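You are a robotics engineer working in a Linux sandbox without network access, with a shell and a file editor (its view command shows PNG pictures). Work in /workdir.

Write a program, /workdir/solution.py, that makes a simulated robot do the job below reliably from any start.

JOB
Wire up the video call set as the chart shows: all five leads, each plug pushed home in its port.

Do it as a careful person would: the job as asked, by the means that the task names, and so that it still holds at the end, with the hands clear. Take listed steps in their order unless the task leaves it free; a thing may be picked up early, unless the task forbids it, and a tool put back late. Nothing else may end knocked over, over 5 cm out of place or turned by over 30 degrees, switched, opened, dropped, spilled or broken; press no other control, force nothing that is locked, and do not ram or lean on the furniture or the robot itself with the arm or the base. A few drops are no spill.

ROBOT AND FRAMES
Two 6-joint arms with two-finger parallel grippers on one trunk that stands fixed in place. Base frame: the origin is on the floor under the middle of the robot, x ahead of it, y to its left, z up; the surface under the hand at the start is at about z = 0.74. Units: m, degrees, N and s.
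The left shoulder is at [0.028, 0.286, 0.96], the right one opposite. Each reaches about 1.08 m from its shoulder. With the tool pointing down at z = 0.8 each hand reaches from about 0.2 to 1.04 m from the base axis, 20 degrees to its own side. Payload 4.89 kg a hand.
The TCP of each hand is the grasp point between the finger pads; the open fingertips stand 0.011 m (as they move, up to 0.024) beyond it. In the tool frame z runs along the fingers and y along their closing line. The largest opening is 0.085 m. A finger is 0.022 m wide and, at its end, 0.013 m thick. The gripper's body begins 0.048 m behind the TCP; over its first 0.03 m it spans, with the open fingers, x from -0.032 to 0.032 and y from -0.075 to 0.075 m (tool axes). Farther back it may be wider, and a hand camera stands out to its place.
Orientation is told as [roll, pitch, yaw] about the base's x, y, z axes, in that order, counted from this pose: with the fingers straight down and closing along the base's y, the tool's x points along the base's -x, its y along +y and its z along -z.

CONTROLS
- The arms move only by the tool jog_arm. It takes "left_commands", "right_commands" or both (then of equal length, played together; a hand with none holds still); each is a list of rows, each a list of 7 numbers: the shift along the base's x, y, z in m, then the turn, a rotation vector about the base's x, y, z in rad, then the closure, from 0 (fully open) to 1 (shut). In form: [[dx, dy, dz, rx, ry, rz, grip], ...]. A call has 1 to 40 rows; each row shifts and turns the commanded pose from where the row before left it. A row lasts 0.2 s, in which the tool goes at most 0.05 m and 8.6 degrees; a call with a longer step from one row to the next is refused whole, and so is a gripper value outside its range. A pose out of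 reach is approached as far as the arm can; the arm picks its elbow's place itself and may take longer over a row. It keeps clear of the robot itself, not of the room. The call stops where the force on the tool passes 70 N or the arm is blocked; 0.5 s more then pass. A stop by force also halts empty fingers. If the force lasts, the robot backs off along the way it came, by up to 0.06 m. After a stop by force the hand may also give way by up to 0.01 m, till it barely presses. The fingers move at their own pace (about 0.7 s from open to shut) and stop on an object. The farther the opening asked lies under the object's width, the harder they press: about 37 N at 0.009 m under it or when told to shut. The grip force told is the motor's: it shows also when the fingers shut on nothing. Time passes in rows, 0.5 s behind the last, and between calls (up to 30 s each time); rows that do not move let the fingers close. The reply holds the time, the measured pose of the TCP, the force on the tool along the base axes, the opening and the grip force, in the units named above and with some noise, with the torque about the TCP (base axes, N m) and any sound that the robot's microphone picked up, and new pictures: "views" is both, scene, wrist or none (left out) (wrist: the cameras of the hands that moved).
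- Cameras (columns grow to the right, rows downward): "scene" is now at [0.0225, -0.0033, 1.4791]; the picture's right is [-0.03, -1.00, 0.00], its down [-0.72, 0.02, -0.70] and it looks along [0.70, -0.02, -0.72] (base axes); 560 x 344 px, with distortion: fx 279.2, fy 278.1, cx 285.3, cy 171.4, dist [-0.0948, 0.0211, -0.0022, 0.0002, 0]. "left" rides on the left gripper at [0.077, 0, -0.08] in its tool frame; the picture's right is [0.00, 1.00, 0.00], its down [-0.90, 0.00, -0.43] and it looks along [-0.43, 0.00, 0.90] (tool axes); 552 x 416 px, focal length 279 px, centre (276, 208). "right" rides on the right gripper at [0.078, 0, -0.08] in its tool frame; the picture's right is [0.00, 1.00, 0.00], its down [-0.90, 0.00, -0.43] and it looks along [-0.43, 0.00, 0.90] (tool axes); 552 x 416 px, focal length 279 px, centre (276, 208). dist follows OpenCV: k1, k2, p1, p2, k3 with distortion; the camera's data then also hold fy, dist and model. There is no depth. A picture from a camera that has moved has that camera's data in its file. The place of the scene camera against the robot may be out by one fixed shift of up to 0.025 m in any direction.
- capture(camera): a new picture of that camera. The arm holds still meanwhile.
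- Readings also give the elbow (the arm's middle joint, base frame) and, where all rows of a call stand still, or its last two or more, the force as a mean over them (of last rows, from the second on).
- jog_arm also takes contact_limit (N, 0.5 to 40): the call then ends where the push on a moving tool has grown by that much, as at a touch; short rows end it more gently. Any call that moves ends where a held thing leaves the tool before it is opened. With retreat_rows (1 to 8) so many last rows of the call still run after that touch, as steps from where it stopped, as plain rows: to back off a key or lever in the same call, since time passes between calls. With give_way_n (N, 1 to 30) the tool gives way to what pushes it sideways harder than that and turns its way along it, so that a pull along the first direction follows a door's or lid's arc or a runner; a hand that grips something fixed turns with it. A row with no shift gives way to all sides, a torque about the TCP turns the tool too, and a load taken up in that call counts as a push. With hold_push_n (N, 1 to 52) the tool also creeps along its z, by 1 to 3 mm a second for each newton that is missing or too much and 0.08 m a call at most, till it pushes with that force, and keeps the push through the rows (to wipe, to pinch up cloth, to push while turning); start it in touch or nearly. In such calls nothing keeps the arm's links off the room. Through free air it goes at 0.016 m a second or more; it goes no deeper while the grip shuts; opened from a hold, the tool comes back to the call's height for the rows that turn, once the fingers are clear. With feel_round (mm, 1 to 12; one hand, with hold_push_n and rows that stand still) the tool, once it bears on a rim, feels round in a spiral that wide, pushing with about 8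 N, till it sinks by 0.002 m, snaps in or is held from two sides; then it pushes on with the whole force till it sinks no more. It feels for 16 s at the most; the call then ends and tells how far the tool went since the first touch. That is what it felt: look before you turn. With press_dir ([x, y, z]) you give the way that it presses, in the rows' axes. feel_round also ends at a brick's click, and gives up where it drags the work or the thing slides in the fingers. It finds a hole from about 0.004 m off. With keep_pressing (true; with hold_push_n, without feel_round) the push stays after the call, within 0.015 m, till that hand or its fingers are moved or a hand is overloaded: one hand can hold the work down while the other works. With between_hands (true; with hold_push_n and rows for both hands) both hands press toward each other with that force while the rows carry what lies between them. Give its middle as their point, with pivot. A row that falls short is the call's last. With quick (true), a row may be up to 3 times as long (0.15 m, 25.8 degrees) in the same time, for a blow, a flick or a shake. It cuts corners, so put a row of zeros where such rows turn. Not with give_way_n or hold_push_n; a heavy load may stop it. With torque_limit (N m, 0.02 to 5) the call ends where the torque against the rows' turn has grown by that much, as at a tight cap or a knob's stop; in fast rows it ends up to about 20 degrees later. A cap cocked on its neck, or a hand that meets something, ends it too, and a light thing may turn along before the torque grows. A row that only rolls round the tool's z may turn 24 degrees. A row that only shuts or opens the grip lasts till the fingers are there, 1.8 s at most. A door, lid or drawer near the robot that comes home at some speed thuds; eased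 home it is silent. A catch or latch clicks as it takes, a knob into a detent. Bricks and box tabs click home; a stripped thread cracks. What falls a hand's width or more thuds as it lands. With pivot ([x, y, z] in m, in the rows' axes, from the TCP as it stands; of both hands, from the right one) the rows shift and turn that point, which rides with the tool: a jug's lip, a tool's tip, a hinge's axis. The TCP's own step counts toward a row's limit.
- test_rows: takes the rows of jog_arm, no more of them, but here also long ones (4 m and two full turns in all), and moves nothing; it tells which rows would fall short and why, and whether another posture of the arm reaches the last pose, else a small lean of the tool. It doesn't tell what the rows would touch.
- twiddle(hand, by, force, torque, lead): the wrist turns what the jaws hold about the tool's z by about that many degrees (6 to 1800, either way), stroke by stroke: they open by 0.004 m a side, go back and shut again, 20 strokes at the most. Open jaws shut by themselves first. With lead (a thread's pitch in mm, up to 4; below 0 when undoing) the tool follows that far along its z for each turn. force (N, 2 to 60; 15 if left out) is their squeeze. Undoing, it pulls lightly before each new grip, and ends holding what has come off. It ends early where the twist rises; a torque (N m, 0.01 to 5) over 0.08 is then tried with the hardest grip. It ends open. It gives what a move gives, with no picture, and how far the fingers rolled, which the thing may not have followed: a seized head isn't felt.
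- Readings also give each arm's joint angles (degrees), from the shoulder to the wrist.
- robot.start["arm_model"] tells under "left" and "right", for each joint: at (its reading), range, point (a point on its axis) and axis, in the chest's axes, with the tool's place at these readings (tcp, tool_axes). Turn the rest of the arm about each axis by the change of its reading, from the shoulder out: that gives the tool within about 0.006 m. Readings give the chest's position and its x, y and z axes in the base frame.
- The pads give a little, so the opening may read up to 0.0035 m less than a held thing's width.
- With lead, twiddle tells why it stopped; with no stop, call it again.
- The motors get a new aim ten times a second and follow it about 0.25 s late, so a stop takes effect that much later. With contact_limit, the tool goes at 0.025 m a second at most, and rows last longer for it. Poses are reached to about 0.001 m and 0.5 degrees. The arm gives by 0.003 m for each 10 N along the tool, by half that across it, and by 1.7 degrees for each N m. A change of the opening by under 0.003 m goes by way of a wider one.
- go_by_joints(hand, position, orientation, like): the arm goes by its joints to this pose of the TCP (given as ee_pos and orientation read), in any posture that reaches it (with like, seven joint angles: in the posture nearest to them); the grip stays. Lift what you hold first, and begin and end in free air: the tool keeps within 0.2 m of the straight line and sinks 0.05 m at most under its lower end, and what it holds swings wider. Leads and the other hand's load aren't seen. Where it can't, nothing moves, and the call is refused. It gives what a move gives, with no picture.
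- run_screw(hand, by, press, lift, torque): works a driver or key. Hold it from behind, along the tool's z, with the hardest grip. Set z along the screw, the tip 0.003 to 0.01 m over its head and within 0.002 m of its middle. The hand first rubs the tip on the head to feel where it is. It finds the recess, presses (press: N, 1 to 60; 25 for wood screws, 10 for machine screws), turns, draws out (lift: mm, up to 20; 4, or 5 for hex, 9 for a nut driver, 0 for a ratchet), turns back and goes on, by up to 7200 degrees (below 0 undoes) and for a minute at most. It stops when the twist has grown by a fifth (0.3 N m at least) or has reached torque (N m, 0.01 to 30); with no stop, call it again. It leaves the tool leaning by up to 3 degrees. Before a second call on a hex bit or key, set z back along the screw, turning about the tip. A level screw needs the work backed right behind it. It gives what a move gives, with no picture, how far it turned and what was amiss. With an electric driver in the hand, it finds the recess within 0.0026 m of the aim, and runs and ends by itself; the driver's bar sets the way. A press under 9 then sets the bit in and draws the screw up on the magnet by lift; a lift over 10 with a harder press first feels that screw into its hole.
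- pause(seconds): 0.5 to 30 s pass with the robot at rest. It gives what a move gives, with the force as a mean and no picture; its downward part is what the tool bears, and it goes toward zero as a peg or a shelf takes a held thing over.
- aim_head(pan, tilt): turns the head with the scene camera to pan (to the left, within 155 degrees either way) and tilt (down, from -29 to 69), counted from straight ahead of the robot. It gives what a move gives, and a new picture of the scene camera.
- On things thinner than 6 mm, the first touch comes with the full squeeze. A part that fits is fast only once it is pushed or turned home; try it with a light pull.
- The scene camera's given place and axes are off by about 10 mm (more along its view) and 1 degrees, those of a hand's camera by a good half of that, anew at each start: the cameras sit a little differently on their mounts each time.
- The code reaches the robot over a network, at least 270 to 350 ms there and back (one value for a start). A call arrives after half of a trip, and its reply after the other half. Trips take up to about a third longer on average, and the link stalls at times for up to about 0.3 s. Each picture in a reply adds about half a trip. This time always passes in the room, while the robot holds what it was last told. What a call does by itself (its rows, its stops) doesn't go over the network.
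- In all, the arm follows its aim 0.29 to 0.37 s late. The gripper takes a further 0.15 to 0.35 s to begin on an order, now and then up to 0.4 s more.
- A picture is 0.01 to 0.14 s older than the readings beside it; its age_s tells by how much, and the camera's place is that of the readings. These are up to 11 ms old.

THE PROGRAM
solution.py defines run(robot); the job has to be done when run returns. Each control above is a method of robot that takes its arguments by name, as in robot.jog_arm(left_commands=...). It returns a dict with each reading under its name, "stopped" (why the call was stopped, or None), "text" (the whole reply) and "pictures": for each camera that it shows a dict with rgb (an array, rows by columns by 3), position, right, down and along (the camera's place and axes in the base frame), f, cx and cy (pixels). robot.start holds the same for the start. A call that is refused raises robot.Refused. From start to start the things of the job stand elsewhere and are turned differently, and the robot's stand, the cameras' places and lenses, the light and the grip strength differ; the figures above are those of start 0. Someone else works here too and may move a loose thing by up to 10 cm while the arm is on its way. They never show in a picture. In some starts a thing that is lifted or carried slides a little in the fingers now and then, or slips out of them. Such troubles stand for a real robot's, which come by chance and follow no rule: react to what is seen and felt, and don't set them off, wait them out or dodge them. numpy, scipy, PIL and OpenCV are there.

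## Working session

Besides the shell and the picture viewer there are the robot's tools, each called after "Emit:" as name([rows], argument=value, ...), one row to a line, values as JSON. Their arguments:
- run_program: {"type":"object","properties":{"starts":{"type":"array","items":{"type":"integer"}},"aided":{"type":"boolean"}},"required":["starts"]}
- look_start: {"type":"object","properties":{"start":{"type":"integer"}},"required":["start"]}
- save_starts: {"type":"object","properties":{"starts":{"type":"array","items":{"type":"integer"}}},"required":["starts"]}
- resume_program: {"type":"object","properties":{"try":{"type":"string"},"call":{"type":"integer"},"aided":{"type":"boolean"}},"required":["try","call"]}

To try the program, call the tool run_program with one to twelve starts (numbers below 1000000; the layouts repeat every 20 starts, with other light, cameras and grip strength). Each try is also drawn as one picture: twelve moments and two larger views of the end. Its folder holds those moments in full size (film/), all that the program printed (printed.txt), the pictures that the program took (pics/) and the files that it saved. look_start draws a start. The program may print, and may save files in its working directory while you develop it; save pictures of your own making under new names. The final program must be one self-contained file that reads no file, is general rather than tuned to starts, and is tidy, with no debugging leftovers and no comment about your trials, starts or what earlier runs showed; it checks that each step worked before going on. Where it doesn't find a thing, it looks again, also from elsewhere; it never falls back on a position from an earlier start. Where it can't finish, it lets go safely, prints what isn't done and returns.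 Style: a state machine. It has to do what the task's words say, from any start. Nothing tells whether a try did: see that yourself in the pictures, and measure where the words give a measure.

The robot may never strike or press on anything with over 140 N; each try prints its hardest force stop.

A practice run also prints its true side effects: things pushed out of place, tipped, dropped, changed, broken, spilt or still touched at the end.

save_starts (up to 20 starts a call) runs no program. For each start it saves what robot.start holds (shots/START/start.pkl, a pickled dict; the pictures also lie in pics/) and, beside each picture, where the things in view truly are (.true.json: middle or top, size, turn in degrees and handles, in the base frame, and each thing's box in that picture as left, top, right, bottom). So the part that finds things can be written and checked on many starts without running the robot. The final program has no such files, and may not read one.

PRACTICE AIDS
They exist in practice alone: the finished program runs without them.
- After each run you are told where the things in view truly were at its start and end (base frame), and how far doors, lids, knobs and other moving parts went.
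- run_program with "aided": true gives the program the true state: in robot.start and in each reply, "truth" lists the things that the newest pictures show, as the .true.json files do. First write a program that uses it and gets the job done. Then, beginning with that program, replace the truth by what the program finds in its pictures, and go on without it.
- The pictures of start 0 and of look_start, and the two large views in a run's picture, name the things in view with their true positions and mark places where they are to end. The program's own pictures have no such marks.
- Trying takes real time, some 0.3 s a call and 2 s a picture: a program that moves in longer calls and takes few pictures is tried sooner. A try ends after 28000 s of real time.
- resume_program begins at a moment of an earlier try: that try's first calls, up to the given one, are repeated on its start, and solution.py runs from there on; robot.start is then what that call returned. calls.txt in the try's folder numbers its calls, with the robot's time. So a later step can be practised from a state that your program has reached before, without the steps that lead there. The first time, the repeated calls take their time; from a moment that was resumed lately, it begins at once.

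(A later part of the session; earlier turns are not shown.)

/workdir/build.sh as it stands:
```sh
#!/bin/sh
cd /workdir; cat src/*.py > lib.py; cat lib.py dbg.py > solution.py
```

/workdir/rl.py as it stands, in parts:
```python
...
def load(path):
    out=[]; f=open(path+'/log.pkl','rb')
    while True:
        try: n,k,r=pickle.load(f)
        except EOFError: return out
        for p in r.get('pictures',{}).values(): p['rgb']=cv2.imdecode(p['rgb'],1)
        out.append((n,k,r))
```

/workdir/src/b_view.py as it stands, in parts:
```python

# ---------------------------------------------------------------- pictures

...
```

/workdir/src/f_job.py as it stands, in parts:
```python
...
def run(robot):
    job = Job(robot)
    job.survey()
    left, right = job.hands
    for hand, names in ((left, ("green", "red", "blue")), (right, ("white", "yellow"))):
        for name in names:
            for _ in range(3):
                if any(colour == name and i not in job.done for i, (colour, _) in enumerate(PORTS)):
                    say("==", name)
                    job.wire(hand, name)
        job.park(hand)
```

```bash
cd /workdir && cut -c1-200 runs/012_start0/dbg.txt
```

```text
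pads 0.8878052
pads 0.86751443
row 7.206921577453613 [864.53 -68.05 739.42   0.22] 76 [0.43 0.63] 16 [0.24 0.45]
== green
  #24 found [709.4  31.8 744.9] y-13 p-0 r-5 q1.00 (true [1.5 1.  0.1] y0 t90 h11) [710.3 106.  744.9] y-3 p0 r-5 q1.00 (true [2.7 0.3 0.1] y0 t90 h11) 
  #27 close 5 [712.8 105.9 744.8] y-3 p-0 r-5 q0.97 (true [0.2 0.2 0.2] y-0 t90 h11) [710.5 106.  745.7] y-3 p7 r-4 q0.95 (true [ 2.5  0.2 -0.9] y-0 t90 h11) 
  #29 down F [ 0.2 -0.2 -0.1] w21.4 g0
  #30 shut F [0.1 0.  0.1] w10.9 g36
   held shut [-0.17  0.03 -0.09] [-0.   -1.27  0.03] 0.71
  #31 shut [712.8 106.1 745. ] y-3 p-0 r0 q0.00 (true [0.2 0.  1. ] y-0 t90 h11) 
  #32 lift F [ 1.  -0.6 -1. ] w10.9 g37
   held lift [ 2.69  0.13 -1.55] [-0.03  0.58 -0.25] 0.64
  #33 lift [712.4 106.1 795.1] y-3 p-0 r0 q0.00 (true [-0.4 -0.1 -0.1] y-0 t90 h11) 
  #34 carry F [ 0.   0.1 -0.6] w10.9 g36
   reg 3 [-0.17 -1.04 -0.26] [-0.48  0.22 -0.92]
   held near [ 2.22  0.08 -0.94] [-0.03  0.28 -0.05] 0.51
  #36 near [815.  256.6 768.9] y-0 p0 r-0 q0.00 (true [1.  0.4 0.1] y0 t90 h11) 
   reg 3 [-0.3  -0.51 -0.6 ] [ 0.19 -0.65  0.21]
  #39 push 1.6 F [-1.3  0.2  1.1] w10.9 g37 heard: snap stopped in row 13 (left hand): the force on the tool changed by as much as was asked; the commanded pose now l
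   held home [ 0.82 -0.05 -0.59] [-0.02 -1.03 -0.22] 0.59
  #40 home [850.8 256.8 770.3] y0 p-0 r0 q0.00 (true [ 0.2  1.2 -0.3] y-0 t90 h12) 
== green
  #45 found [717.7  29.9 744.9] y-30 p-0 r0 q1.00 (true [-1.   0.7  0.1] y-0 t90 h11) 
  #48 close 7 [717.4  30.6 744.9] y-31 p-0 r-5 q0.97 (true [-0.3  0.4  0.1] y1 t90 h11) [717.2  30.6 746.3] y-31 p-7 r-3 q1.00 (true [-0.1  0.4 -1. ] y1 t90 h11) 
  #50 down F [-0.1 -0.4  0.8] w21.3 g0 stopped in row 5 (left hand): the force on the tool changed by as much as was asked; the commanded pose now li
  #51 shut F [-0.2 -0.2  0.9] w11.3 g37
   held shut [-0.56 -0.    0.74] [ 0.03 -0.1   0.03] 0.87
  #52 shut [717.2  30.4 745. ] y-31 p0 r-0 q0.00 (true [-1.2  0.1  1. ] y1 t90 h12) 
  #53 lift F [ 0.3  1.2 -0.4] w11.3 g36
   held lift [-0.13 -0.07  0.52] [-0.03  0.41 -0.46] 0.88
  #54 lift [717.7  29.4 794.4] y-31 p0 r-0 q0.00 (true [-2.1  0.7  0.6] y1 t90 h12) 
  #55 carry F [ 0.  -0.2 -0.4] w11.3 g37
   reg 7 [-0.03  0.49 -0.65] [ 0.18  0.45 -1.11]
   held near [ 1.24 -0.05 -0.5 ] [-0.06 -3.39  0.7 ] 0.61
  #57 near [815.9  93.1 768.4] y0 p-0 r0 q0.00 (true [-0.9 -0.1  1.6] y-0 t92 h13) 
   reg 6 [ 0.03 -0.12 -0.78] [-0.04  0.11 -0.36]
  #60 push 1.6 F [-1.7  0.4 -0.7] w11.3 g37 heard: snap stopped in row 14 (left hand): the force on the tool changed by as much as was asked; the commanded pose now l
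   held home [-1.01  0.03  0.51] [-0.02 -4.43  0.47] 0.81
  #61 home [851.2  91.9 767.8] y0 p-1 r-0 q0.00 (true [-0.2  0.1  1.2] y-0 t92 h13) 
== red
  #66 found [773.  229.6 744.6] y-26 p0 r-1 q1.00 (true [1.2 0.7 0.4] y0 t90 h11) [746.9 175.7 744.5] y-26 p-0 r-1 q0.97 (true [1.3 0.8 0.5] y-0 t90 h11) 
  #69 close 2 [773.4 229.3 745.4] y-26 p1 r-0 q0.72 (true [ 0.7  0.8 -0.4] y0 t90 h11) [773.3 229.3 745.3] y-26 p1 r-1 q0.84 (true [ 0.8  1.  -0.3] y0 t90 h11) 
  #71 down F [-0.8  0.6 -0.3] w30.0 g0 stopped in row 5 (left hand): the force on the tool changed by as much as was asked; the commanded pose now li
  #72 shut F [-0.2 -0.6  1.3] w20.0 g36
   held shut [ 1.97 -0.12 -0.25] [-0.09 -2.49  0.3 ] 0.65
  #73 shut [773.8 229.9 744.7] y-26 p0 r-0 q0.00 (true [2.9 0.2 1.3] y1 t90 h11) 
  #74 lift F [ 0.  -0.4  0.6] w20.0 g37
   held lift [ 4.68 -0.15 -1.82] [-0.12 -1.61  0.01] 0.77
  #75 lift [773.5 229.5 795.3] y-26 p0 r-0 q0.00 (true [2.9 0.7 0.7] y1 t90 h11) 
  #76 carry F [0.1 0.  0.9] w20.0 g37
   reg 4 [-1.01 -0.   -0.43] [ 0.38  0.69 -0.26]
   held near [ 3.82 -0.23 -1.09] [-0.09 -2.28 -0.2 ] 0.74
  #78 near [818.7 176.  768.9] y0 p-0 r-0 q0.00 (true [3.8 0.  0.1] y1 t90 h11) 
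   reg 2 [-1.34  0.02 -1.06] [ 0.45 -0.48 -0.34]
  #81 push -0.9 F [-1.3  0.8  1.3] w20.0 g37 heard: snap stopped in row 11 (left hand): the force on the tool changed by as much as was asked; the commanded pose now l
   held home [-0.1   0.02  2.01] [-0.1  -0.63 -0.02] 0.62
  #82 home [847.5 176.6 768.9] y-0 p-1 r-0 q0.00 (true [ 2.  -0.6  1.1] y0 t90 h12) 
== red
  #87 found [779.  139.5 744.7] y-20 p-0 r-1 q0.97 (true [0.3 0.5 0.3] y-0 t90 h11) 
  #90 close 4 [777.9 140.2 744.7] y-20 p-0 r-1 q0.78 (true [1.7 0.2 0.3] y-0 t90 h11) [779.2 139.8 743.2] y-19 p1 r-0 q0.85 (true [0.2 0.2 1.8] y-1 t90 h11) 
  #92 down F [-0.4 -0.2  0.1] w30.4 g0
  #93 shut F [0.1 0.  0. ] w20.5 g36
   held shut [ 3.57 -0.13 -1.08] [-0.08 -2.74  0.06] 0.72
  #94 shut [778.1 140.5 744.8] y-20 p0 r-0 q0.00 (true [ 1.5 -0.2  1.2] y-0 t90 h11) 
  #95 lift F [-0.1 -1.  -0.5] w20.5 g37
   held lift [ 5.02 -0.15 -1.79] [-0.01 -2.1  -0.24] 0.73
  #96 lift [778.2 140.1 794.5] y-20 p0 r-0 q0.00 (true [1.3 0.2 0.5] y1 t90 h11) 
  #97 carry F [ 0.6  1.5 -0.4] w20.5 g36
   reg 7 [-1.15  0.33 -0.14] [-0.15  0.36  0.44]
   held near [ 4.61 -0.05 -1.46] [-0.04 -2.24  0.06] 0.79
  #99 near [818.9  32.7 769.4] y0 p-0 r-0 q0.00 (true [ 2.6 -0.7  1.6] y-0 t90 h11) 
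   reg 3 [-1.78  0.79  0.42] [-0.08 -0.06  0.89]
  #102 push -1.4 F [-0.5  0.7 -0.2] w20.5 g37 heard: snap stopped in row 11 (left hand): the force on the tool changed by as much as was asked; the commanded pose now l
   held home [ 4.3  -0.11 -1.11] [-0.07 -3.58 -0.18] 0.65
  #103 home [847.6  32.2 768.8] y0 p-0 r0 q0.00 (true [ 1.9 -0.2  1.2] y-0 t90 h12) 
== blue
  #108 found [807.7  70.4 744.2] y-19 p-0 r2 q0.97 (true [ 0.9 -0.3  0.8] y-1 t90 h9) [791.1  13.8 743.9] y-15 p-1 r0 q0.93 (true [ 0.6 -0.8  1.1] y-1 t90 h9) 
  #111 close 4 [807.4  69.5 745.9] y-20 p-1 r0 q0.94 (true [ 0.9  0.6 -0.9] y-0 t90 h9) [807.2  69.6 746. ] y-20 p-1 r-1 q0.95 (true [ 1.1  0.7 -1. ] y-0 t90 h9) 
  #113 down F [1.3 3.4 3.9] w28.0 g2 stopped in row 4 (left hand): the force on the tool changed by as much as was asked; the commanded pose now li
  #114 shut F [0.3 1.2 1.1] w0.0 g30
   held shut [-2.4   0.18  4.9 ] [-0.09 -0.02  0.01] 0.59
  #115 shut [807.7  70.4 744.2] y-20 p-0 r-0 q0.00 (true [ 0.9 -0.3  0.8] y-0 t90 h9) 
  #116 lift F [ 0.2 -0.2  0.6] w0.0 g30
   held lift [0. 0. 0.] [0. 0. 0.] 0.0
  #117 lift [808.7  70.6 793. ] y-20 p-0 r-0 q0.00 (true [  0.   -0.8 -48. ] y-0 t90 h9) 
== blue
  #120 found [791.3  13.8 744. ] y-15 p-1 r-0 q1.00 (true [ 0.4 -0.8  1. ] y-1 t90 h9) [807.7  70.5 744.3] y-19 p-0 r2 q0.97 (true [ 1.  -0.4  0.7] y-1 t90 h9) 
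  #123 close 4 [805.7  70.4 747.6] y-20 p-2 r-1 q0.96 (true [ 2.8  0.5 -2.6] y-0 t90 h9) [806.9  69.9 746.1] y-20 p-1 r-1 q0.96 (true [ 1.5  0.5 -1.1] y-0 t90 h9) 
  #125 down F [-0.5 -0.6  3.1] w27.6 g1 stopped in row 4 (left hand): the force on the tool changed by as much as was asked; the commanded pose now li
  #126 shut F [0.5 0.3 1.4] w0.1 g30
   held shut [-0.31  0.19  6.1 ] [-0.04 -0.16 -0.44] 0.47
  #127 shut [805.   71.  743.3] y-20 p-0 r-0 q0.00 (true [4.6 0.4 1.7] y-0 t90 h9) 
  #128 lift F [-0.2 -0.2 -0.8] w0.1 g30
   held lift [0. 0. 0.] [0. 0. 0.] 0.0
  #129 lift [804.5  68.6 791.5] y-20 p-0 r-0 q0.00 (true [  4.3   2.8 -46.5] y-0 t90 h9) 
== blue
  #132 found [790.5  12.  743.9] y-15 p-1 r0 q0.97 (true [0.7 1.1 1. ] y-1 t90 h9) [808.   68.5 744.2] y-20 p-0 r1 q0.97 (true [0.9 1.8 0.8] y-0 t90 h9) 
  #135 close 4 [807.9  69.5 746.5] y-20 p-2 r-0 q0.98 (true [ 1.3  0.8 -1.5] y0 t90 h9) [810.   68.8 743.8] y-21 p2 r-6 q0.90 (true [-0.9  0.8  1.3] y1 t90 h9) 
  #137 down F [-0.3  1.7  3.4] w27.4 g1 stopped in row 4 (left hand): the force on the tool changed by as much as was asked; the commanded pose now li
  #138 shut F [-0.2  0.4  1.1] w0.0 g30
   held shut [0.37 1.37 4.66] [-0.06  4.3  -0.34] 0.52
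  #139 shut [807.9  69.4 744.2] y-20 p0 r0 q0.00 (true [3.5 0.7 0.8] y-1 t90 h9) 
  #140 lift F [0.4 0.1 0.6] w0.0 g30
   held lift [0. 0. 0.] [0. 0. 0.] 0.0
  #141 lift [807.2  68.6 793.5] y-20 p0 r0 q0.00 (true [  4.    1.7 -48.5] y-1 t90 h9) 
== white
  #146 found [ 800.8 -166.5  745.5] y5 p-0 r-7 q1.00 (true [1.3 1.4 0.5] y1 t90 h12) [ 811.9 -225.5  745.4] y6 p-0 r-3 q1.00 (true [0.2 1.5 0.6] y1 t90 h12) 
  #149 close 8 [ 812.7 -224.6  745.7] y6 p0 r-6 q1.00 (true [-0.6  0.7  0.3] y1 t90 h12) [ 814.8 -224.4  741.8] y6 p18 r-9 q0.97 (true [-2.7  0.7  4.2] y1 t90 h12) 
  #151 down F [-0.1  0.4  0.1] w21.9 g0
  #152 shut F [-0.1  0.2  0.2] w12.1 g36
   held shut [ 1.01 -0.01  0.25] [-0.   -0.69 -0.25] 0.33
  #153 shut [ 812.6 -225.   745.6] y6 p0 r-0 q0.00 (true [-0.6  0.1  0.4] y-0 t90 h12) 
  #154 lift F [ 1.   1.  -0.2] w12.1 g37
   held lift [1.79 0.19 2.41] [-0.01 -1.27  0.16] 0.14
  #155 lift [ 812.4 -224.7  795.1] y6 p0 r-0 q0.00 (true [-0.5 -0.2  0.9] y-0 t90 h12) 
  #156 carry F [0.2 0.4 1.2] w12.1 g37
   reg 4 [-0.37 -0.44  0.35] [-0.49 -0.24 -0.23]
   held near [ 1.38 -0.73  0.1 ] [-0.04 -0.04  2.68] 0.22
  #158 near [ 821.1 -369.1  769.7] y0 p-0 r0 q0.00 (true [-0.1  1.1  0.3] y1 t90 h12) 
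   reg 2 [ 0.22 -0.4   0.36] [-0.04  0.39  1.05]
  #161 push 0.7 F [-1.3  0.6 -0.5] w12.1 g36 heard: snap stopped in row 12 (right hand): the force on the tool changed by as much as was asked; the commanded pose now 
   held home [0. 0. 0.] [0. 0. 0.] 0.0
  #162 home [ 852.1 -367.9  770.4] y0 p-1 r0 q0.00 (true [-1.1 -0.1 -0.4] y-0 t89 h12) 
== white
  #167 found [ 801.7 -166.2  745.5] y5 p1 r-7 q1.00 (true [0.4 1.2 0.5] y1 t90 h12) 
  #170 close 6 [ 801.3 -165.5  745.6] y5 p1 r-7 q1.00 (true [0.7 0.4 0.4] y1 t90 h12) [ 802.5 -165.4  743.6] y5 p8 r-9 q1.00 (true [-0.5  0.4  2.4] y1 t90 h12) 
  #172 down F [ 0.2  0.3 -0.2] w22.7 g0
  #173 shut F [ 0.  -0.   0.4] w11.9 g37
   held shut [ 3.54 -0.12 -1.93] [ 0.02 -2.6   0.12] 0.31
  #174 shut [ 801.6 -165.4  745.4] y5 p0 r-0 q0.00 (true [ 0.3 -0.6  0.6] y-0 t90 h12) 
  #175 lift F [-0.6  0.  -0.7] w11.9 g36
   held lift [ 5.86 -0.13 -0.3 ] [-0.02 -0.26  0.57] 0.2
  #176 lift [ 801.2 -165.5  795.7] y5 p0 r-0 q0.00 (true [-0.1  0.5  0.3] y-0 t90 h12) 
  #177 carry F [-1.2  0.2 -0.6] w11.9 g36
   reg 8 [ 0.12 -0.13  0.03] [-0.14 -0.19 -0.  ]
   held near [0. 0. 0.] [0. 0. 0.] 0.0
  #179 near [ 821.2 -228.4  769.5] y0 p0 r0 q0.00 (true [0.8 0.4 0.5] y-0 t92 h13) 
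   reg 6 [-0.05  0.09 -0.25] [ 0.83  1.04 -0.98]
  #182 push -0.8 F [-1.2 -0.6 -0.1] w11.9 g37 heard: snap stopped in row 11 (right hand): the force on the tool changed by as much as was asked; the commanded pose now 
   held home [0. 0. 0.] [0. 0. 0.] 0.0
  #183 home [ 850.1 -228.2  769. ] y0 p-1 r-0 q0.00 (true [0.9 0.2 1. ] y-0 t91 h13) 
== yellow
  #188 found [ 706.3 -250.9  746. ] y13 p-1 r-0 q0.88 (true [-0.6  0.8  0. ] y4 t90 h13) [ 733.4 -227.2  745.9] y22 p-0 r-3 q0.80 (true [-0.5  0.9  1.1] y2 t87 h16) 
  #191 close 5 [ 733.4 -227.   745.6] y23 p-1 r-1 q0.68 (true [-0.5  0.7  1.5] y1 t87 h16) [ 733.5 -227.1  745.6] y23 p-2 r-3 q0.73 (true [-0.6  0.8  1.5] y1 t87 h16) 
  #193 down F [0.9 0.  2.2] w25.2 g0 stopped in row 5 (right hand): the force on the tool changed by as much as was asked; the commanded pose now l
  #194 shut F [0.8 0.1 4.8] w15.4 g37
   held shut [-0.2   0.01 -0.55] [ -0.02 -23.83   0.24] 0.51
  #195 shut [ 733.4 -227.6  746.6] y23 p0 r-0 q0.00 (true [ 2.8  1.  -0.6] y5 t90 h13) 
  #196 lift F [ 0.9 -1.8 -0.9] w15.4 g36
   held lift [ 3.03  0.16 -0.71] [-0.03  3.25  0.31] 0.42
  #197 lift [ 732.9 -226.7  795.5] y23 p0 r0 q0.00 (true [ 2.   0.3 -0.5] y5 t90 h14) 
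  #198 carry F [-0.6  0.  -0.8] w15.4 g37
   reg 7 [-0.79 -0.93 -0.33] [ 0.87  0.36 -0.67]
   held near [ 2.72  0.23 -0.66] [-0.1   1.15  0.2 ] 0.46
  #200 near [ 818.5 -169.1  768.9] y1 p0 r0 q0.00 (true [ 3.   1.  -0.9] y4 t90 h13) 
   reg 5 [-0.68 -0.94 -0.03] [-0.55 -0.43  0.  ]
  #203 push -14.1 F [-2.3 -0.2  1.1] w15.4 g36 stopped in row 7 (right hand): the force on the tool changed by as much as was asked; the commanded pose now l
  #205 feel [-0.14  0.36  4.5 ] F [-8.6 -0.9  1.7] w14.9 g37 the right tool went since the first touch: [0.0162, 0.0013, 0.0039] heard: snap stopped in row 3 (right hand): it sank and bears again, or 
   held home [ 1.38 -0.08  0.84] [ 0.05  0.54 -1.05] 0.34
  #206 home [ 847.5 -168.1  773.2] y-1 p-8 r-0 q0.00 (true [ 4.   1.2 -1. ] y0 t84 h18) 
== yellow
  #211 found [ 753.9 -268.   745.9] y-26 p0 r-0 q0.93 (true [0.4 0.9 0.1] y2 t90 h13) 
  #214 close 2 [ 755.4 -268.3  745.2] y-24 p1 r1 q1.00 (true [-1.1  0.5  0.7] y0 t90 h13) [ 753.3 -267.2  748.1] y-24 p-3 r-1 q0.95 (true [ 1.3  0.4 -2. ] y0 t90 h13) 
  #216 down F [-0.9  0.4  1.5] w25.0 g0 stopped in row 5 (right hand): the force on the tool changed by as much as was asked; the commanded pose now l
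  #217 shut F [ 0.2 -0.8  1.9] w14.6 g37
   held shut [-0.14 -0.24 -0.12] [-0.06 -2.4  -0.42] 0.89
  #218 shut [ 754.8 -269.7  746. ] y-24 p-0 r-0 q0.00 (true [-1.6  0.7  1. ] y-1 t92 h15) 
  #219 lift F [ 0.9 -0.2  0.4] w14.6 g37
   held lift [ 1.43 -0.18 -1.53] [ 0.02 -4.31 -0.26] 0.98
  #220 lift [ 754.4 -270.   795.1] y-24 p0 r0 q0.00 (true [-1.4  1.1 -0.1] y-1 t92 h15) 
  #221 carry F [ 0.5 -0.5 -0.4] w15.2 g37
   reg 1 [0.32 0.05 0.39] [-0.23  0.81 -0.95]
   held near [ 0.27 -0.08 -0.48] [-0.02 -2.81 -0.21] 0.71
  #223 near [ 819.6 -308.6  769.5] y0 p-0 r0 q0.00 (true [-1.1  0.6  1.5] y-0 t92 h15) 
   reg 0 [-0.15  0.27  0.31] [-0.31  0.54  0.62]
  #226 push 1.8 F [-1.  -0.3  0.4] w14.8 g37 heard: snap stopped in row 13 (right hand): the force on the tool changed by as much as was asked; the commanded pose now 
   held home [-0.28 -0.06 -0.02] [ 0.02 -0.94 -0.13] 0.41
  #227 home [ 854.1 -307.   768.9] y0 p-0 r0 q0.00 (true [-1.6 -1.   1.1] y-0 t90 h14) 
```

View /workdir/runs/012_start0/film.png

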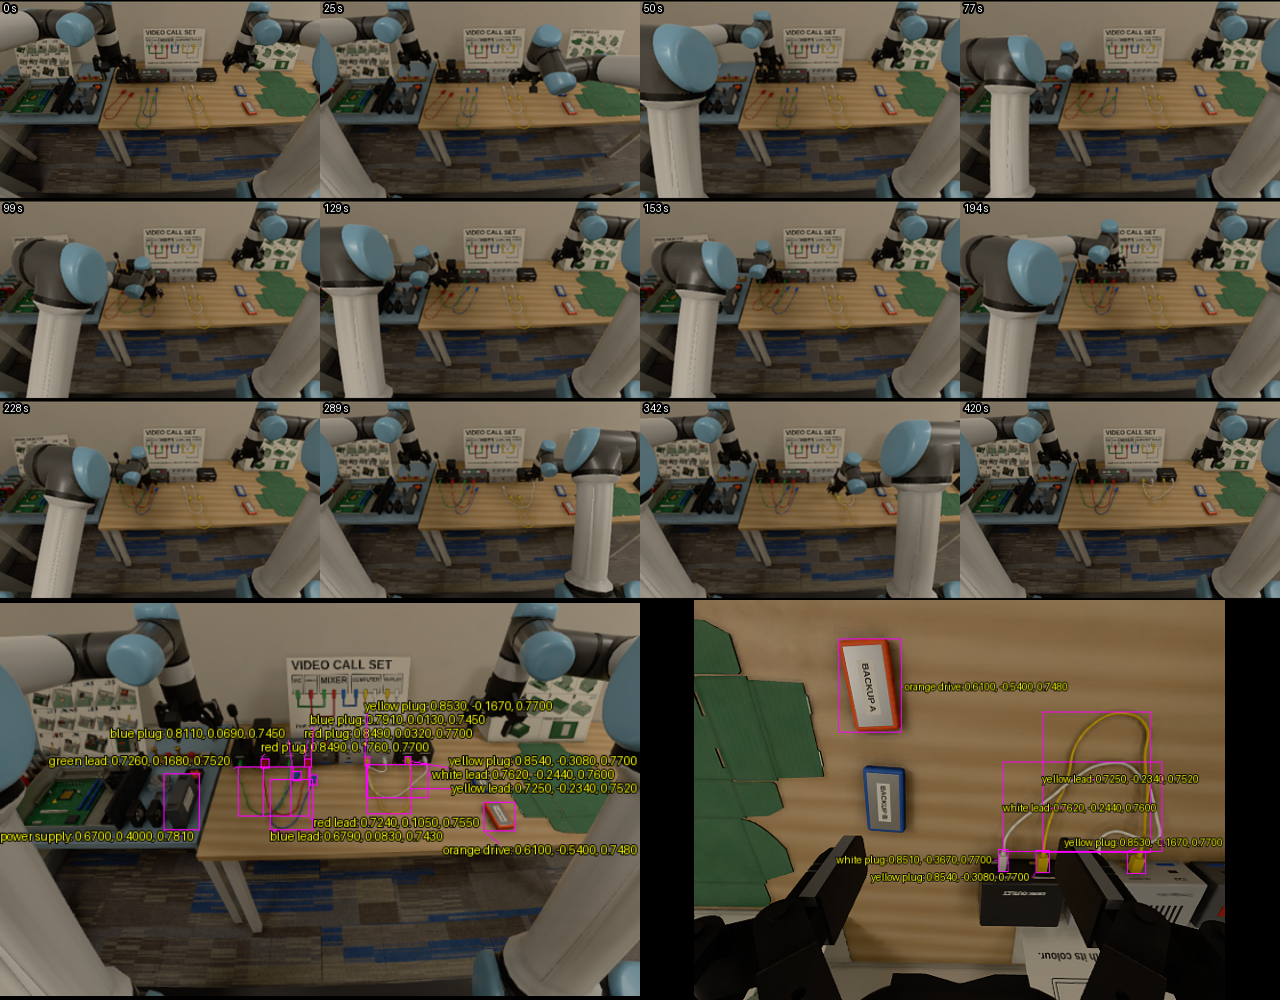

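```bash
cd /workdir && cat > shot.py <<'E'
# shot.py run cols scale crop(x0,y0,x1,y1|-) calls...   pictures of those calls, upright
import sys,cv2,numpy as np,rl
a=sys.argv; log=rl.load('runs/'+a[1]); cols=int(a[2]); s=float(a[3]); ims=[]
for k in a[5:]:
    k=int(k)
    while not log[k][2].get('pictures'): k+=1
    for c,p in log[k][2]['pictures'].items():
        im=p['rgb'][...,::-1]
        if c!='scene': im=im[::-1,::-1]
        if a[4]!='-': x0,y0,x1,y1=map(int,a[4].split(',')); im=im[y0:y1,x0:x1]
        im=cv2.resize((255*(im/255.)**0.75).astype(np.uint8),None,fx=s,fy=s,interpolation=cv2.INTER_CUBIC)
        cv2.putText(im,f'{k} {c}',(5,18),0,0.6,(0,255,255),1); ims.append(im)
while len(ims)%cols: ims.append(ims[0]*0)
cv2.imwrite('v/a.png',np.vstack([np.hstack(ims[i:i+cols]) for i in range(0,len(ims),cols)]))
E
python3 shot.py 012_start0 4 1.5 150,40,400,260 108 111 115 191 195 200 206 69 78 36 158 179
```

```text
(no output)
```

View /workdir/v/a.png

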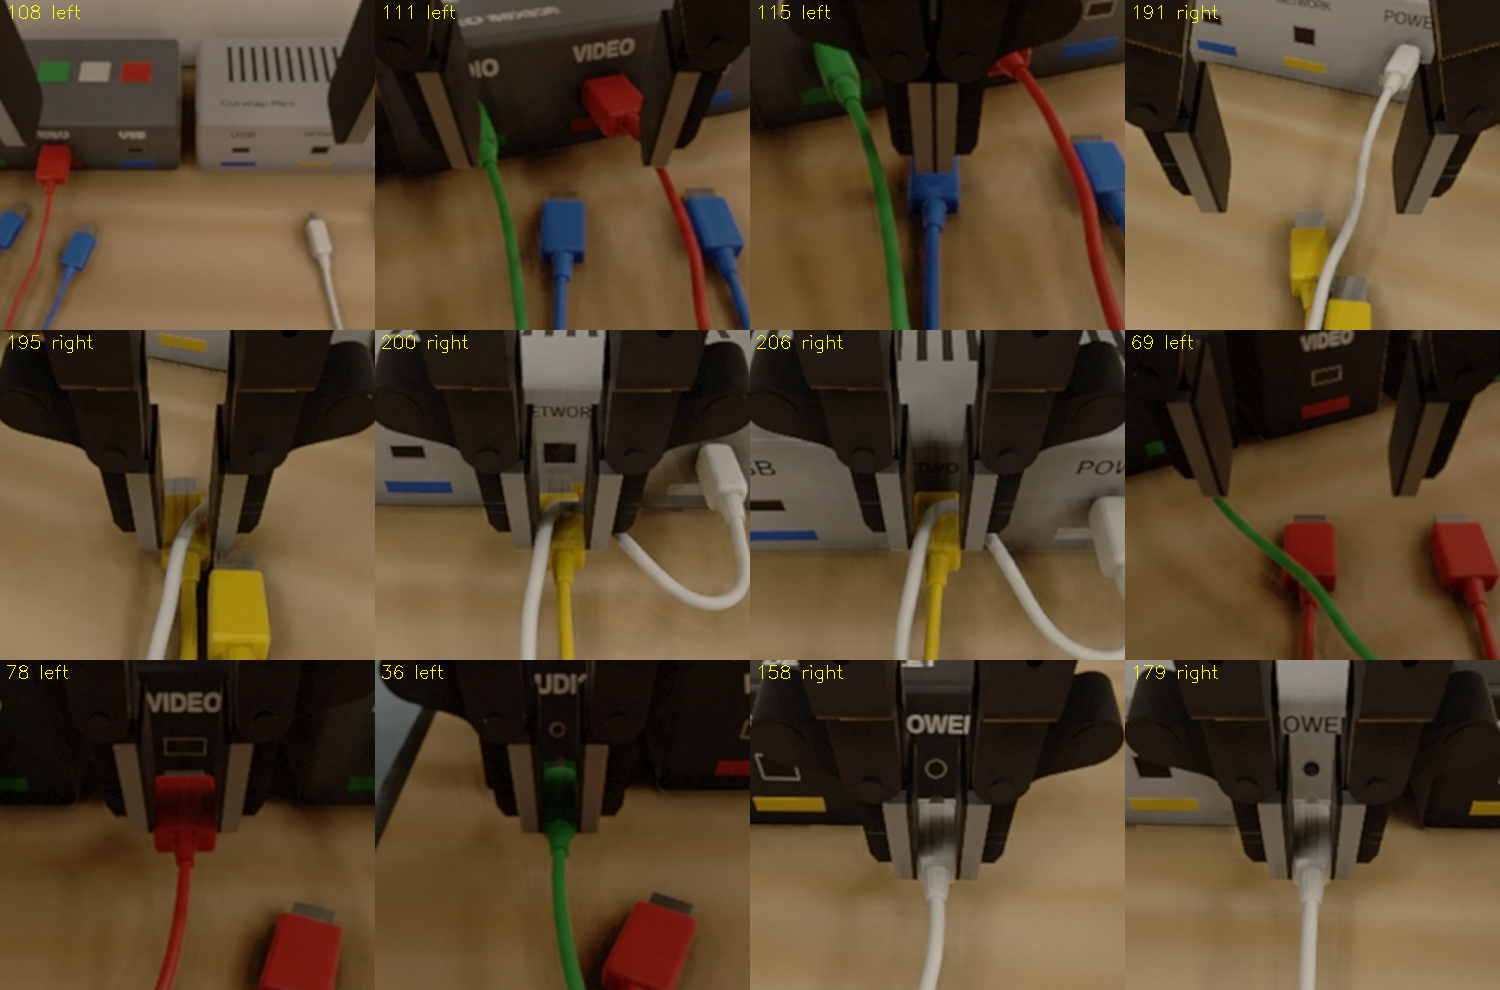

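```bash
cd /workdir && sed -i 's/("green", "red", "blue")), (right, ("white", "yellow"))/("blue", "red", "green")), (right, ("yellow", "white"))/' src/f_job.py && ./build.sh
```

```text
(no output)
```

Emit:
run_program(starts=[1,2,3,4,5,6], aided=true)

```text
start 1: the program ran to its end; ended at 415 s after 236 calls; force stops 0; side effects: none; picture: runs/013_start1/film.png
truly, at the start (base frame, m): green lead middle [0.654, 0.111, 0.742]; green plug middle [0.753, 0.202, 0.745], turned -61.0 degrees; green plug middle [0.783, 0.149, 0.745], turned -61.0 degrees; red lead middle [0.555, 0.368, 0.742]; red plug middle [0.688, 0.371, 0.745], turned -102.0 degrees; red plug middle [0.675, 0.312, 0.745], turned -102.0 degrees; blue lead middle [0.61, 0.012, 0.742]; blue plug middle [0.729, 0.07, 0.745], turned -77.0 degrees; blue plug middle [0.743, 0.012, 0.745], turned -77.0 degrees; yellow lead middle [0.506, -0.281, 0.743]; yellow plug middle [0.618, -0.207, 0.747], turned -66.0 degrees; yellow plug middle [0.639, -0.259, 0.746], turned -68.0 degrees; white lead middle [0.644, -0.162, 0.742]; white plug middle [0.74, -0.071, 0.746], turned -59.0 degrees; white plug middle [0.77, -0.123, 0.746], turned -59.0 degrees; power supply middle [0.62, 0.5, 0.781], turned 0.0 degrees
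truly, at the end (base frame, m): green lead middle [0.654, 0.112, 0.742]; green plug middle [0.753, 0.202, 0.745], turned -61.0 degrees; green plug middle [0.785, 0.148, 0.745], turned -64.0 degrees; red lead middle [0.672, 0.215, 0.747]; red plug middle [0.796, 0.276, 0.77], turned -89.0 degrees; red plug middle [0.79, 0.111, 0.747], turned -118.0 degrees; blue lead middle [0.673, 0.026, 0.755]; blue plug middle [0.801, 0.072, 0.77], turned -90.0 degrees; blue plug middle [0.8, -0.008, 0.77], turned -90.0 degrees; yellow lead middle [0.685, -0.164, 0.771]; yellow plug middle [0.802, -0.069, 0.77], turned -86.0 degrees; yellow plug middle [0.804, -0.208, 0.77], turned -90.0 degrees; white lead middle [0.689, -0.195, 0.754]; white plug middle [0.801, -0.268, 0.77], turned -90.0 degrees; white plug middle [0.801, -0.128, 0.77], turned -90.0 degrees; power supply middle [0.62, 0.5, 0.781], turned 0.0 degrees

start 2: the program ran to its end; ended at 417 s after 232 calls; force stops 0; side effects: none; picture: runs/013_start2/film.png
truly, at the start (base frame, m): green lead middle [0.495, 0.186, 0.742]; green plug middle [0.622, 0.235, 0.745], turned -85.0 degrees; green plug middle [0.627, 0.175, 0.745], turned -85.0 degrees; red lead middle [0.369, 0.253, 0.742]; red plug middle [0.496, 0.291, 0.745], turned -86.0 degrees; red plug middle [0.5, 0.231, 0.745], turned -86.0 degrees; blue lead middle [0.455, -0.021, 0.742]; blue plug middle [0.574, 0.049, 0.745], turned -72.0 degrees; blue plug middle [0.582, -0.011, 0.745], turned -70.0 degrees; yellow lead middle [0.492, -0.169, 0.742]; yellow plug middle [0.631, -0.173, 0.746], turned -117.0 degrees; yellow plug middle [0.604, -0.227, 0.746], turned -117.0 degrees; white lead middle [0.414, -0.1, 0.743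]; white plug middle [0.538, -0.068, 0.746], turned -89.0 degrees; white plug middle [0.549, -0.125, 0.746], turned -92.0 degrees; power supply middle [0.47, 0.5, 0.781], turned 0.0 degrees
truly, at the end (base frame, m): green lead middle [0.572, 0.109, 0.76]; green plug middle [0.659, 0.225, 0.747], turned -157.0 degrees; green plug middle [0.631, 0.173, 0.745], turned 109.0 degrees; red lead middle [0.52, 0.212, 0.749]; red plug middle [0.649, 0.276, 0.77], turned -90.0 degrees; red plug middle [0.64, 0.124, 0.748], turned -108.0 degrees; blue lead middle [0.523, 0.027, 0.754]; blue plug middle [0.65, 0.072, 0.77], turned -90.0 degrees; blue plug middle [0.651, -0.008, 0.77], turned -90.0 degrees; yellow lead middle [0.533, -0.17, 0.753]; yellow plug middle [0.653, -0.068, 0.77], turned -90.0 degrees; yellow plug middle [0.654, -0.208, 0.77], turned -90.0 degrees; white lead middle [0.525, -0.194, 0.754]; white plug middle [0.651, -0.128, 0.77], turned -90.0 degrees; white plug middle [0.651, -0.268, 0.77], turned -90.0 degrees; power supply middle [0.47, 0.5, 0.781], turned 0.0 degrees

start 3: the program ran to its end; ended at 418 s after 236 calls; force stops 0; side effects: none; picture: runs/013_start3/film.png
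truly, at the start (base frame, m): green lead middle [0.61, 0.212, 0.742]; green plug middle [0.744, 0.226, 0.745], turned -97.0 degrees; green plug middle [0.737, 0.167, 0.745], turned -97.0 degrees; red lead middle [0.622, 0.363, 0.742]; red plug middle [0.736, 0.43, 0.745], turned -73.0 degrees; red plug middle [0.754, 0.373, 0.745], turned -73.0 degrees; blue lead middle [0.66, -0.042, 0.743]; blue plug middle [0.752, 0.046, 0.745], turned -64.0 degrees; blue plug middle [0.791, -0.001, 0.745], turned -59.0 degrees; yellow lead middle [0.652, -0.228, 0.742]; yellow plug middle [0.767, -0.158, 0.746], turned -71.0 degrees; yellow plug middle [0.787, -0.215, 0.746], turned -72.0 degrees; white lead middle [0.545, -0.101, 0.742]; white plug middle [0.659, -0.033, 0.746], turned -71.0 degrees; white plug middle [0.677, -0.09, 0.746], turned -72.0 degrees; power supply middle [0.62, 0.55, 0.781], turned 0.0 degrees
truly, at the end (base frame, m): green lead middle [0.677, 0.316, 0.755]; green plug middle [0.803, 0.242, 0.77], turned -90.0 degrees; red lead middle [0.682, 0.286, 0.752]; red plug middle [0.799, 0.326, 0.77], turned -90.0 degrees; red plug middle [0.799, 0.182, 0.769], turned -90.0 degrees; blue lead middle [0.668, 0.091, 0.749]; blue plug middle [0.8, 0.122, 0.77], turned -90.0 degrees; blue plug middle [0.784, 0.095, 0.748], turned -66.0 degrees; yellow lead middle [0.664, -0.059, 0.744]; yellow plug middle [0.788, -0.013, 0.746], turned -85.0 degrees; yellow plug middle [0.79, -0.065, 0.75], turned -101.0 degrees; white lead middle [0.674, -0.149, 0.754]; white plug middle [0.801, -0.078, 0.77], turned -90.0 degrees; white plug middle [0.801, -0.218, 0.77], turned -91.0 degrees; power supply middle [0.62, 0.55, 0.781], turned 0.0 degrees; orange drive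 middle [0.56, -0.39, 0.748], turned -87.0 degrees

start 4: the program ran to its end; ended at 460 s after 262 calls; force stops 0; side effects: none; picture: runs/013_start4/film.png
truly, at the start (base frame, m): green lead middle [0.597, 0.093, 0.742]; green plug middle [0.689, 0.055, 0.745], turned -89.0 degrees; green plug middle [0.691, -0.005, 0.745], turned -89.0 degrees; red lead middle [0.53, 0.268, 0.742]; red plug middle [0.662, 0.286, 0.745], turned -96.0 degrees; red plug middle [0.656, 0.226, 0.745], turned -96.0 degrees; blue lead middle [0.478, 0.036, 0.742]; blue plug middle [0.61, 0.054, 0.745], turned -95.0 degrees; blue plug middle [0.604, -0.006, 0.745], turned -95.0 degrees; yellow lead middle [0.455, -0.297, 0.742]; yellow plug middle [0.555, -0.207, 0.746], turned -61.0 degrees; yellow plug middle [0.585, -0.259, 0.746], turned -61.0 degrees; white lead middle [0.591, -0.168, 0.742]; white plug middle [0.707, -0.153, 0.746], turned -75.0 degrees; white plug middle [0.723, -0.211, 0.746], turned -75.0 degrees; orange drive middle [0.51, -0.49, 0.748], turned -87.0 degrees
truly, at the end (base frame, m): green lead middle [0.674, 0.211, 0.76]; green plug middle [0.753, 0.308, 0.77], turned -89.0 degrees; green plug middle [0.753, 0.142, 0.77], turned -90.0 degrees; red lead middle [0.623, 0.152, 0.749]; red plug middle [0.748, 0.224, 0.769], turned -85.0 degrees; red plug middle [0.749, 0.082, 0.769], turned -91.0 degrees; blue lead middle [0.67, 0.059, 0.761]; blue plug middle [0.75, 0.023, 0.769], turned -93.0 degrees; blue plug middle [0.75, -0.058, 0.77], turned -90.0 degrees; yellow lead middle [0.626, -0.194, 0.752]; yellow plug middle [0.753, -0.118, 0.77], turned -90.0 degrees; yellow plug middle [0.753, -0.258, 0.77], turned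 -90.0 degrees; white lead middle [0.63, -0.223, 0.754]; white plug middle [0.751, -0.178, 0.77], turned -90.0 degrees; white plug middle [0.751, -0.318, 0.77], turned -90.0 degrees; power supply middle [0.57, 0.45, 0.781], turned 0.0 degrees

start 5: the program ran to its end; ended at 415 s after 252 calls; force stops 0; side effects: none; picture: runs/013_start5/film.png
truly, at the start (base frame, m): green lead middle [0.603, 0.125, 0.742]; green plug middle [0.723, 0.184, 0.745], turned -74.0 degrees; green plug middle [0.739, 0.127, 0.745], turned -78.0 degrees; red lead middle [0.576, 0.217, 0.742]; red plug middle [0.674, 0.308, 0.745], turned -57.0 degrees; red plug middle [0.703, 0.255, 0.745], turned -60.0 degrees; blue lead middle [0.653, 0.04, 0.742]; blue plug middle [0.782, 0.072, 0.745], turned -89.0 degrees; blue plug middle [0.783, 0.012, 0.745], turned -89.0 degrees; yellow lead middle [0.534, -0.199, 0.742]; yellow plug middle [0.668, -0.186, 0.746], turned -97.0 degrees; yellow plug middle [0.66, -0.245, 0.746], turned -97.0 degrees; white lead middle [0.69, -0.118, 0.742]; white plug middle [0.789, -0.033, 0.746], turned -58.0 degrees; white plug middle [0.821, -0.084, 0.746], turned -58.0 degrees; power supply middle [0.67, 0.5, 0.781], turned 0.0 degrees
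truly, at the end (base frame, m): green lead middle [0.728, 0.257, 0.755]; green plug middle [0.853, 0.358, 0.77], turned -90.0 degrees; red lead middle [0.728, 0.227, 0.754]; red plug middle [0.849, 0.276, 0.77], turned -90.0 degrees; red plug middle [0.849, 0.132, 0.77], turned -90.0 degrees; blue lead middle [0.723, 0.029, 0.754]; blue plug middle [0.851, 0.072, 0.77], turned -90.0 degrees; blue plug middle [0.85, -0.008, 0.77], turned -90.0 degrees; yellow lead middle [0.728, -0.148, 0.75]; yellow plug middle [0.852, -0.069, 0.771], turned -87.0 degrees; yellow plug middle [0.854, -0.208, 0.77], turned -90.0 degrees; white lead middle [0.726, -0.168, 0.753]; white plug middle [0.851, -0.128, 0.77], turned -90.0 degrees; white plug middle [0.845, -0.262, 0.748], turned -122.0 degrees; power supply middle [0.67, 0.5, 0.781], turned 0.0 degrees; orange drive middle [0.61, -0.44, 0.748], turned -87.0 degrees

start 6: the program ran to its end; ended at 419 s after 242 calls; force stops 1, the hardest at 70 N; side effects: none; picture: runs/013_start6/film.png
truly, at the start (base frame, m): green lead middle [0.513, 0.1, 0.742]; green plug middle [0.639, 0.051, 0.745], turned -124.0 degrees; green plug middle [0.605, 0.002, 0.745], turned -124.0 degrees; red lead middle [0.539, 0.227, 0.742]; red plug middle [0.671, 0.209, 0.745], turned -111.0 degrees; red plug middle [0.649, 0.153, 0.745], turned -111.0 degrees; blue lead middle [0.53, -0.034, 0.742]; blue plug middle [0.657, -0.075, 0.745], turned -121.0 degrees; blue plug middle [0.626, -0.126, 0.745], turned -121.0 degrees; yellow lead middle [0.546, -0.363, 0.742]; yellow plug middle [0.678, -0.341, 0.746], turned -93.0 degrees; yellow plug middle [0.675, -0.4, 0.746], turned -93.0 degrees; white lead middle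 [0.468, -0.236, 0.742]; white plug middle [0.598, -0.209, 0.746], turned -91.0 degrees; white plug middle [0.597, -0.269, 0.746], turned -91.0 degrees; power supply middle [0.57, 0.35, 0.781], turned 0.0 degrees
truly, at the end (base frame, m): green lead middle [0.625, 0.127, 0.753]; green plug middle [0.75, 0.042, 0.77], turned -90.0 degrees; red lead middle [0.745, 0.058, 0.78]; red plug middle [0.749, -0.045, 0.745], turned -160.0 degrees; red plug middle [0.749, -0.018, 0.77], turned -91.0 degrees; blue lead middle [0.623, -0.113, 0.754]; blue plug middle [0.751, -0.078, 0.77], turned -90.0 degrees; blue plug middle [0.751, -0.158, 0.77], turned -90.0 degrees; yellow lead middle [0.628, -0.306, 0.753]; yellow plug middle [0.754, -0.217, 0.77], turned -90.0 degrees; yellow plug middle [0.754, -0.357, 0.77], turned -90.0 degrees; white lead middle [0.626, -0.332, 0.755]; white plug middle [0.751, -0.278, 0.77], turned -90.0 degrees; white plug middle [0.751, -0.418, 0.771], turned -90.0 degrees; power supply middle [0.57, 0.35, 0.781], turned 0.0 degrees; orange drive middle [0.51, -0.59, 0.748], turned -87.0 degrees
```

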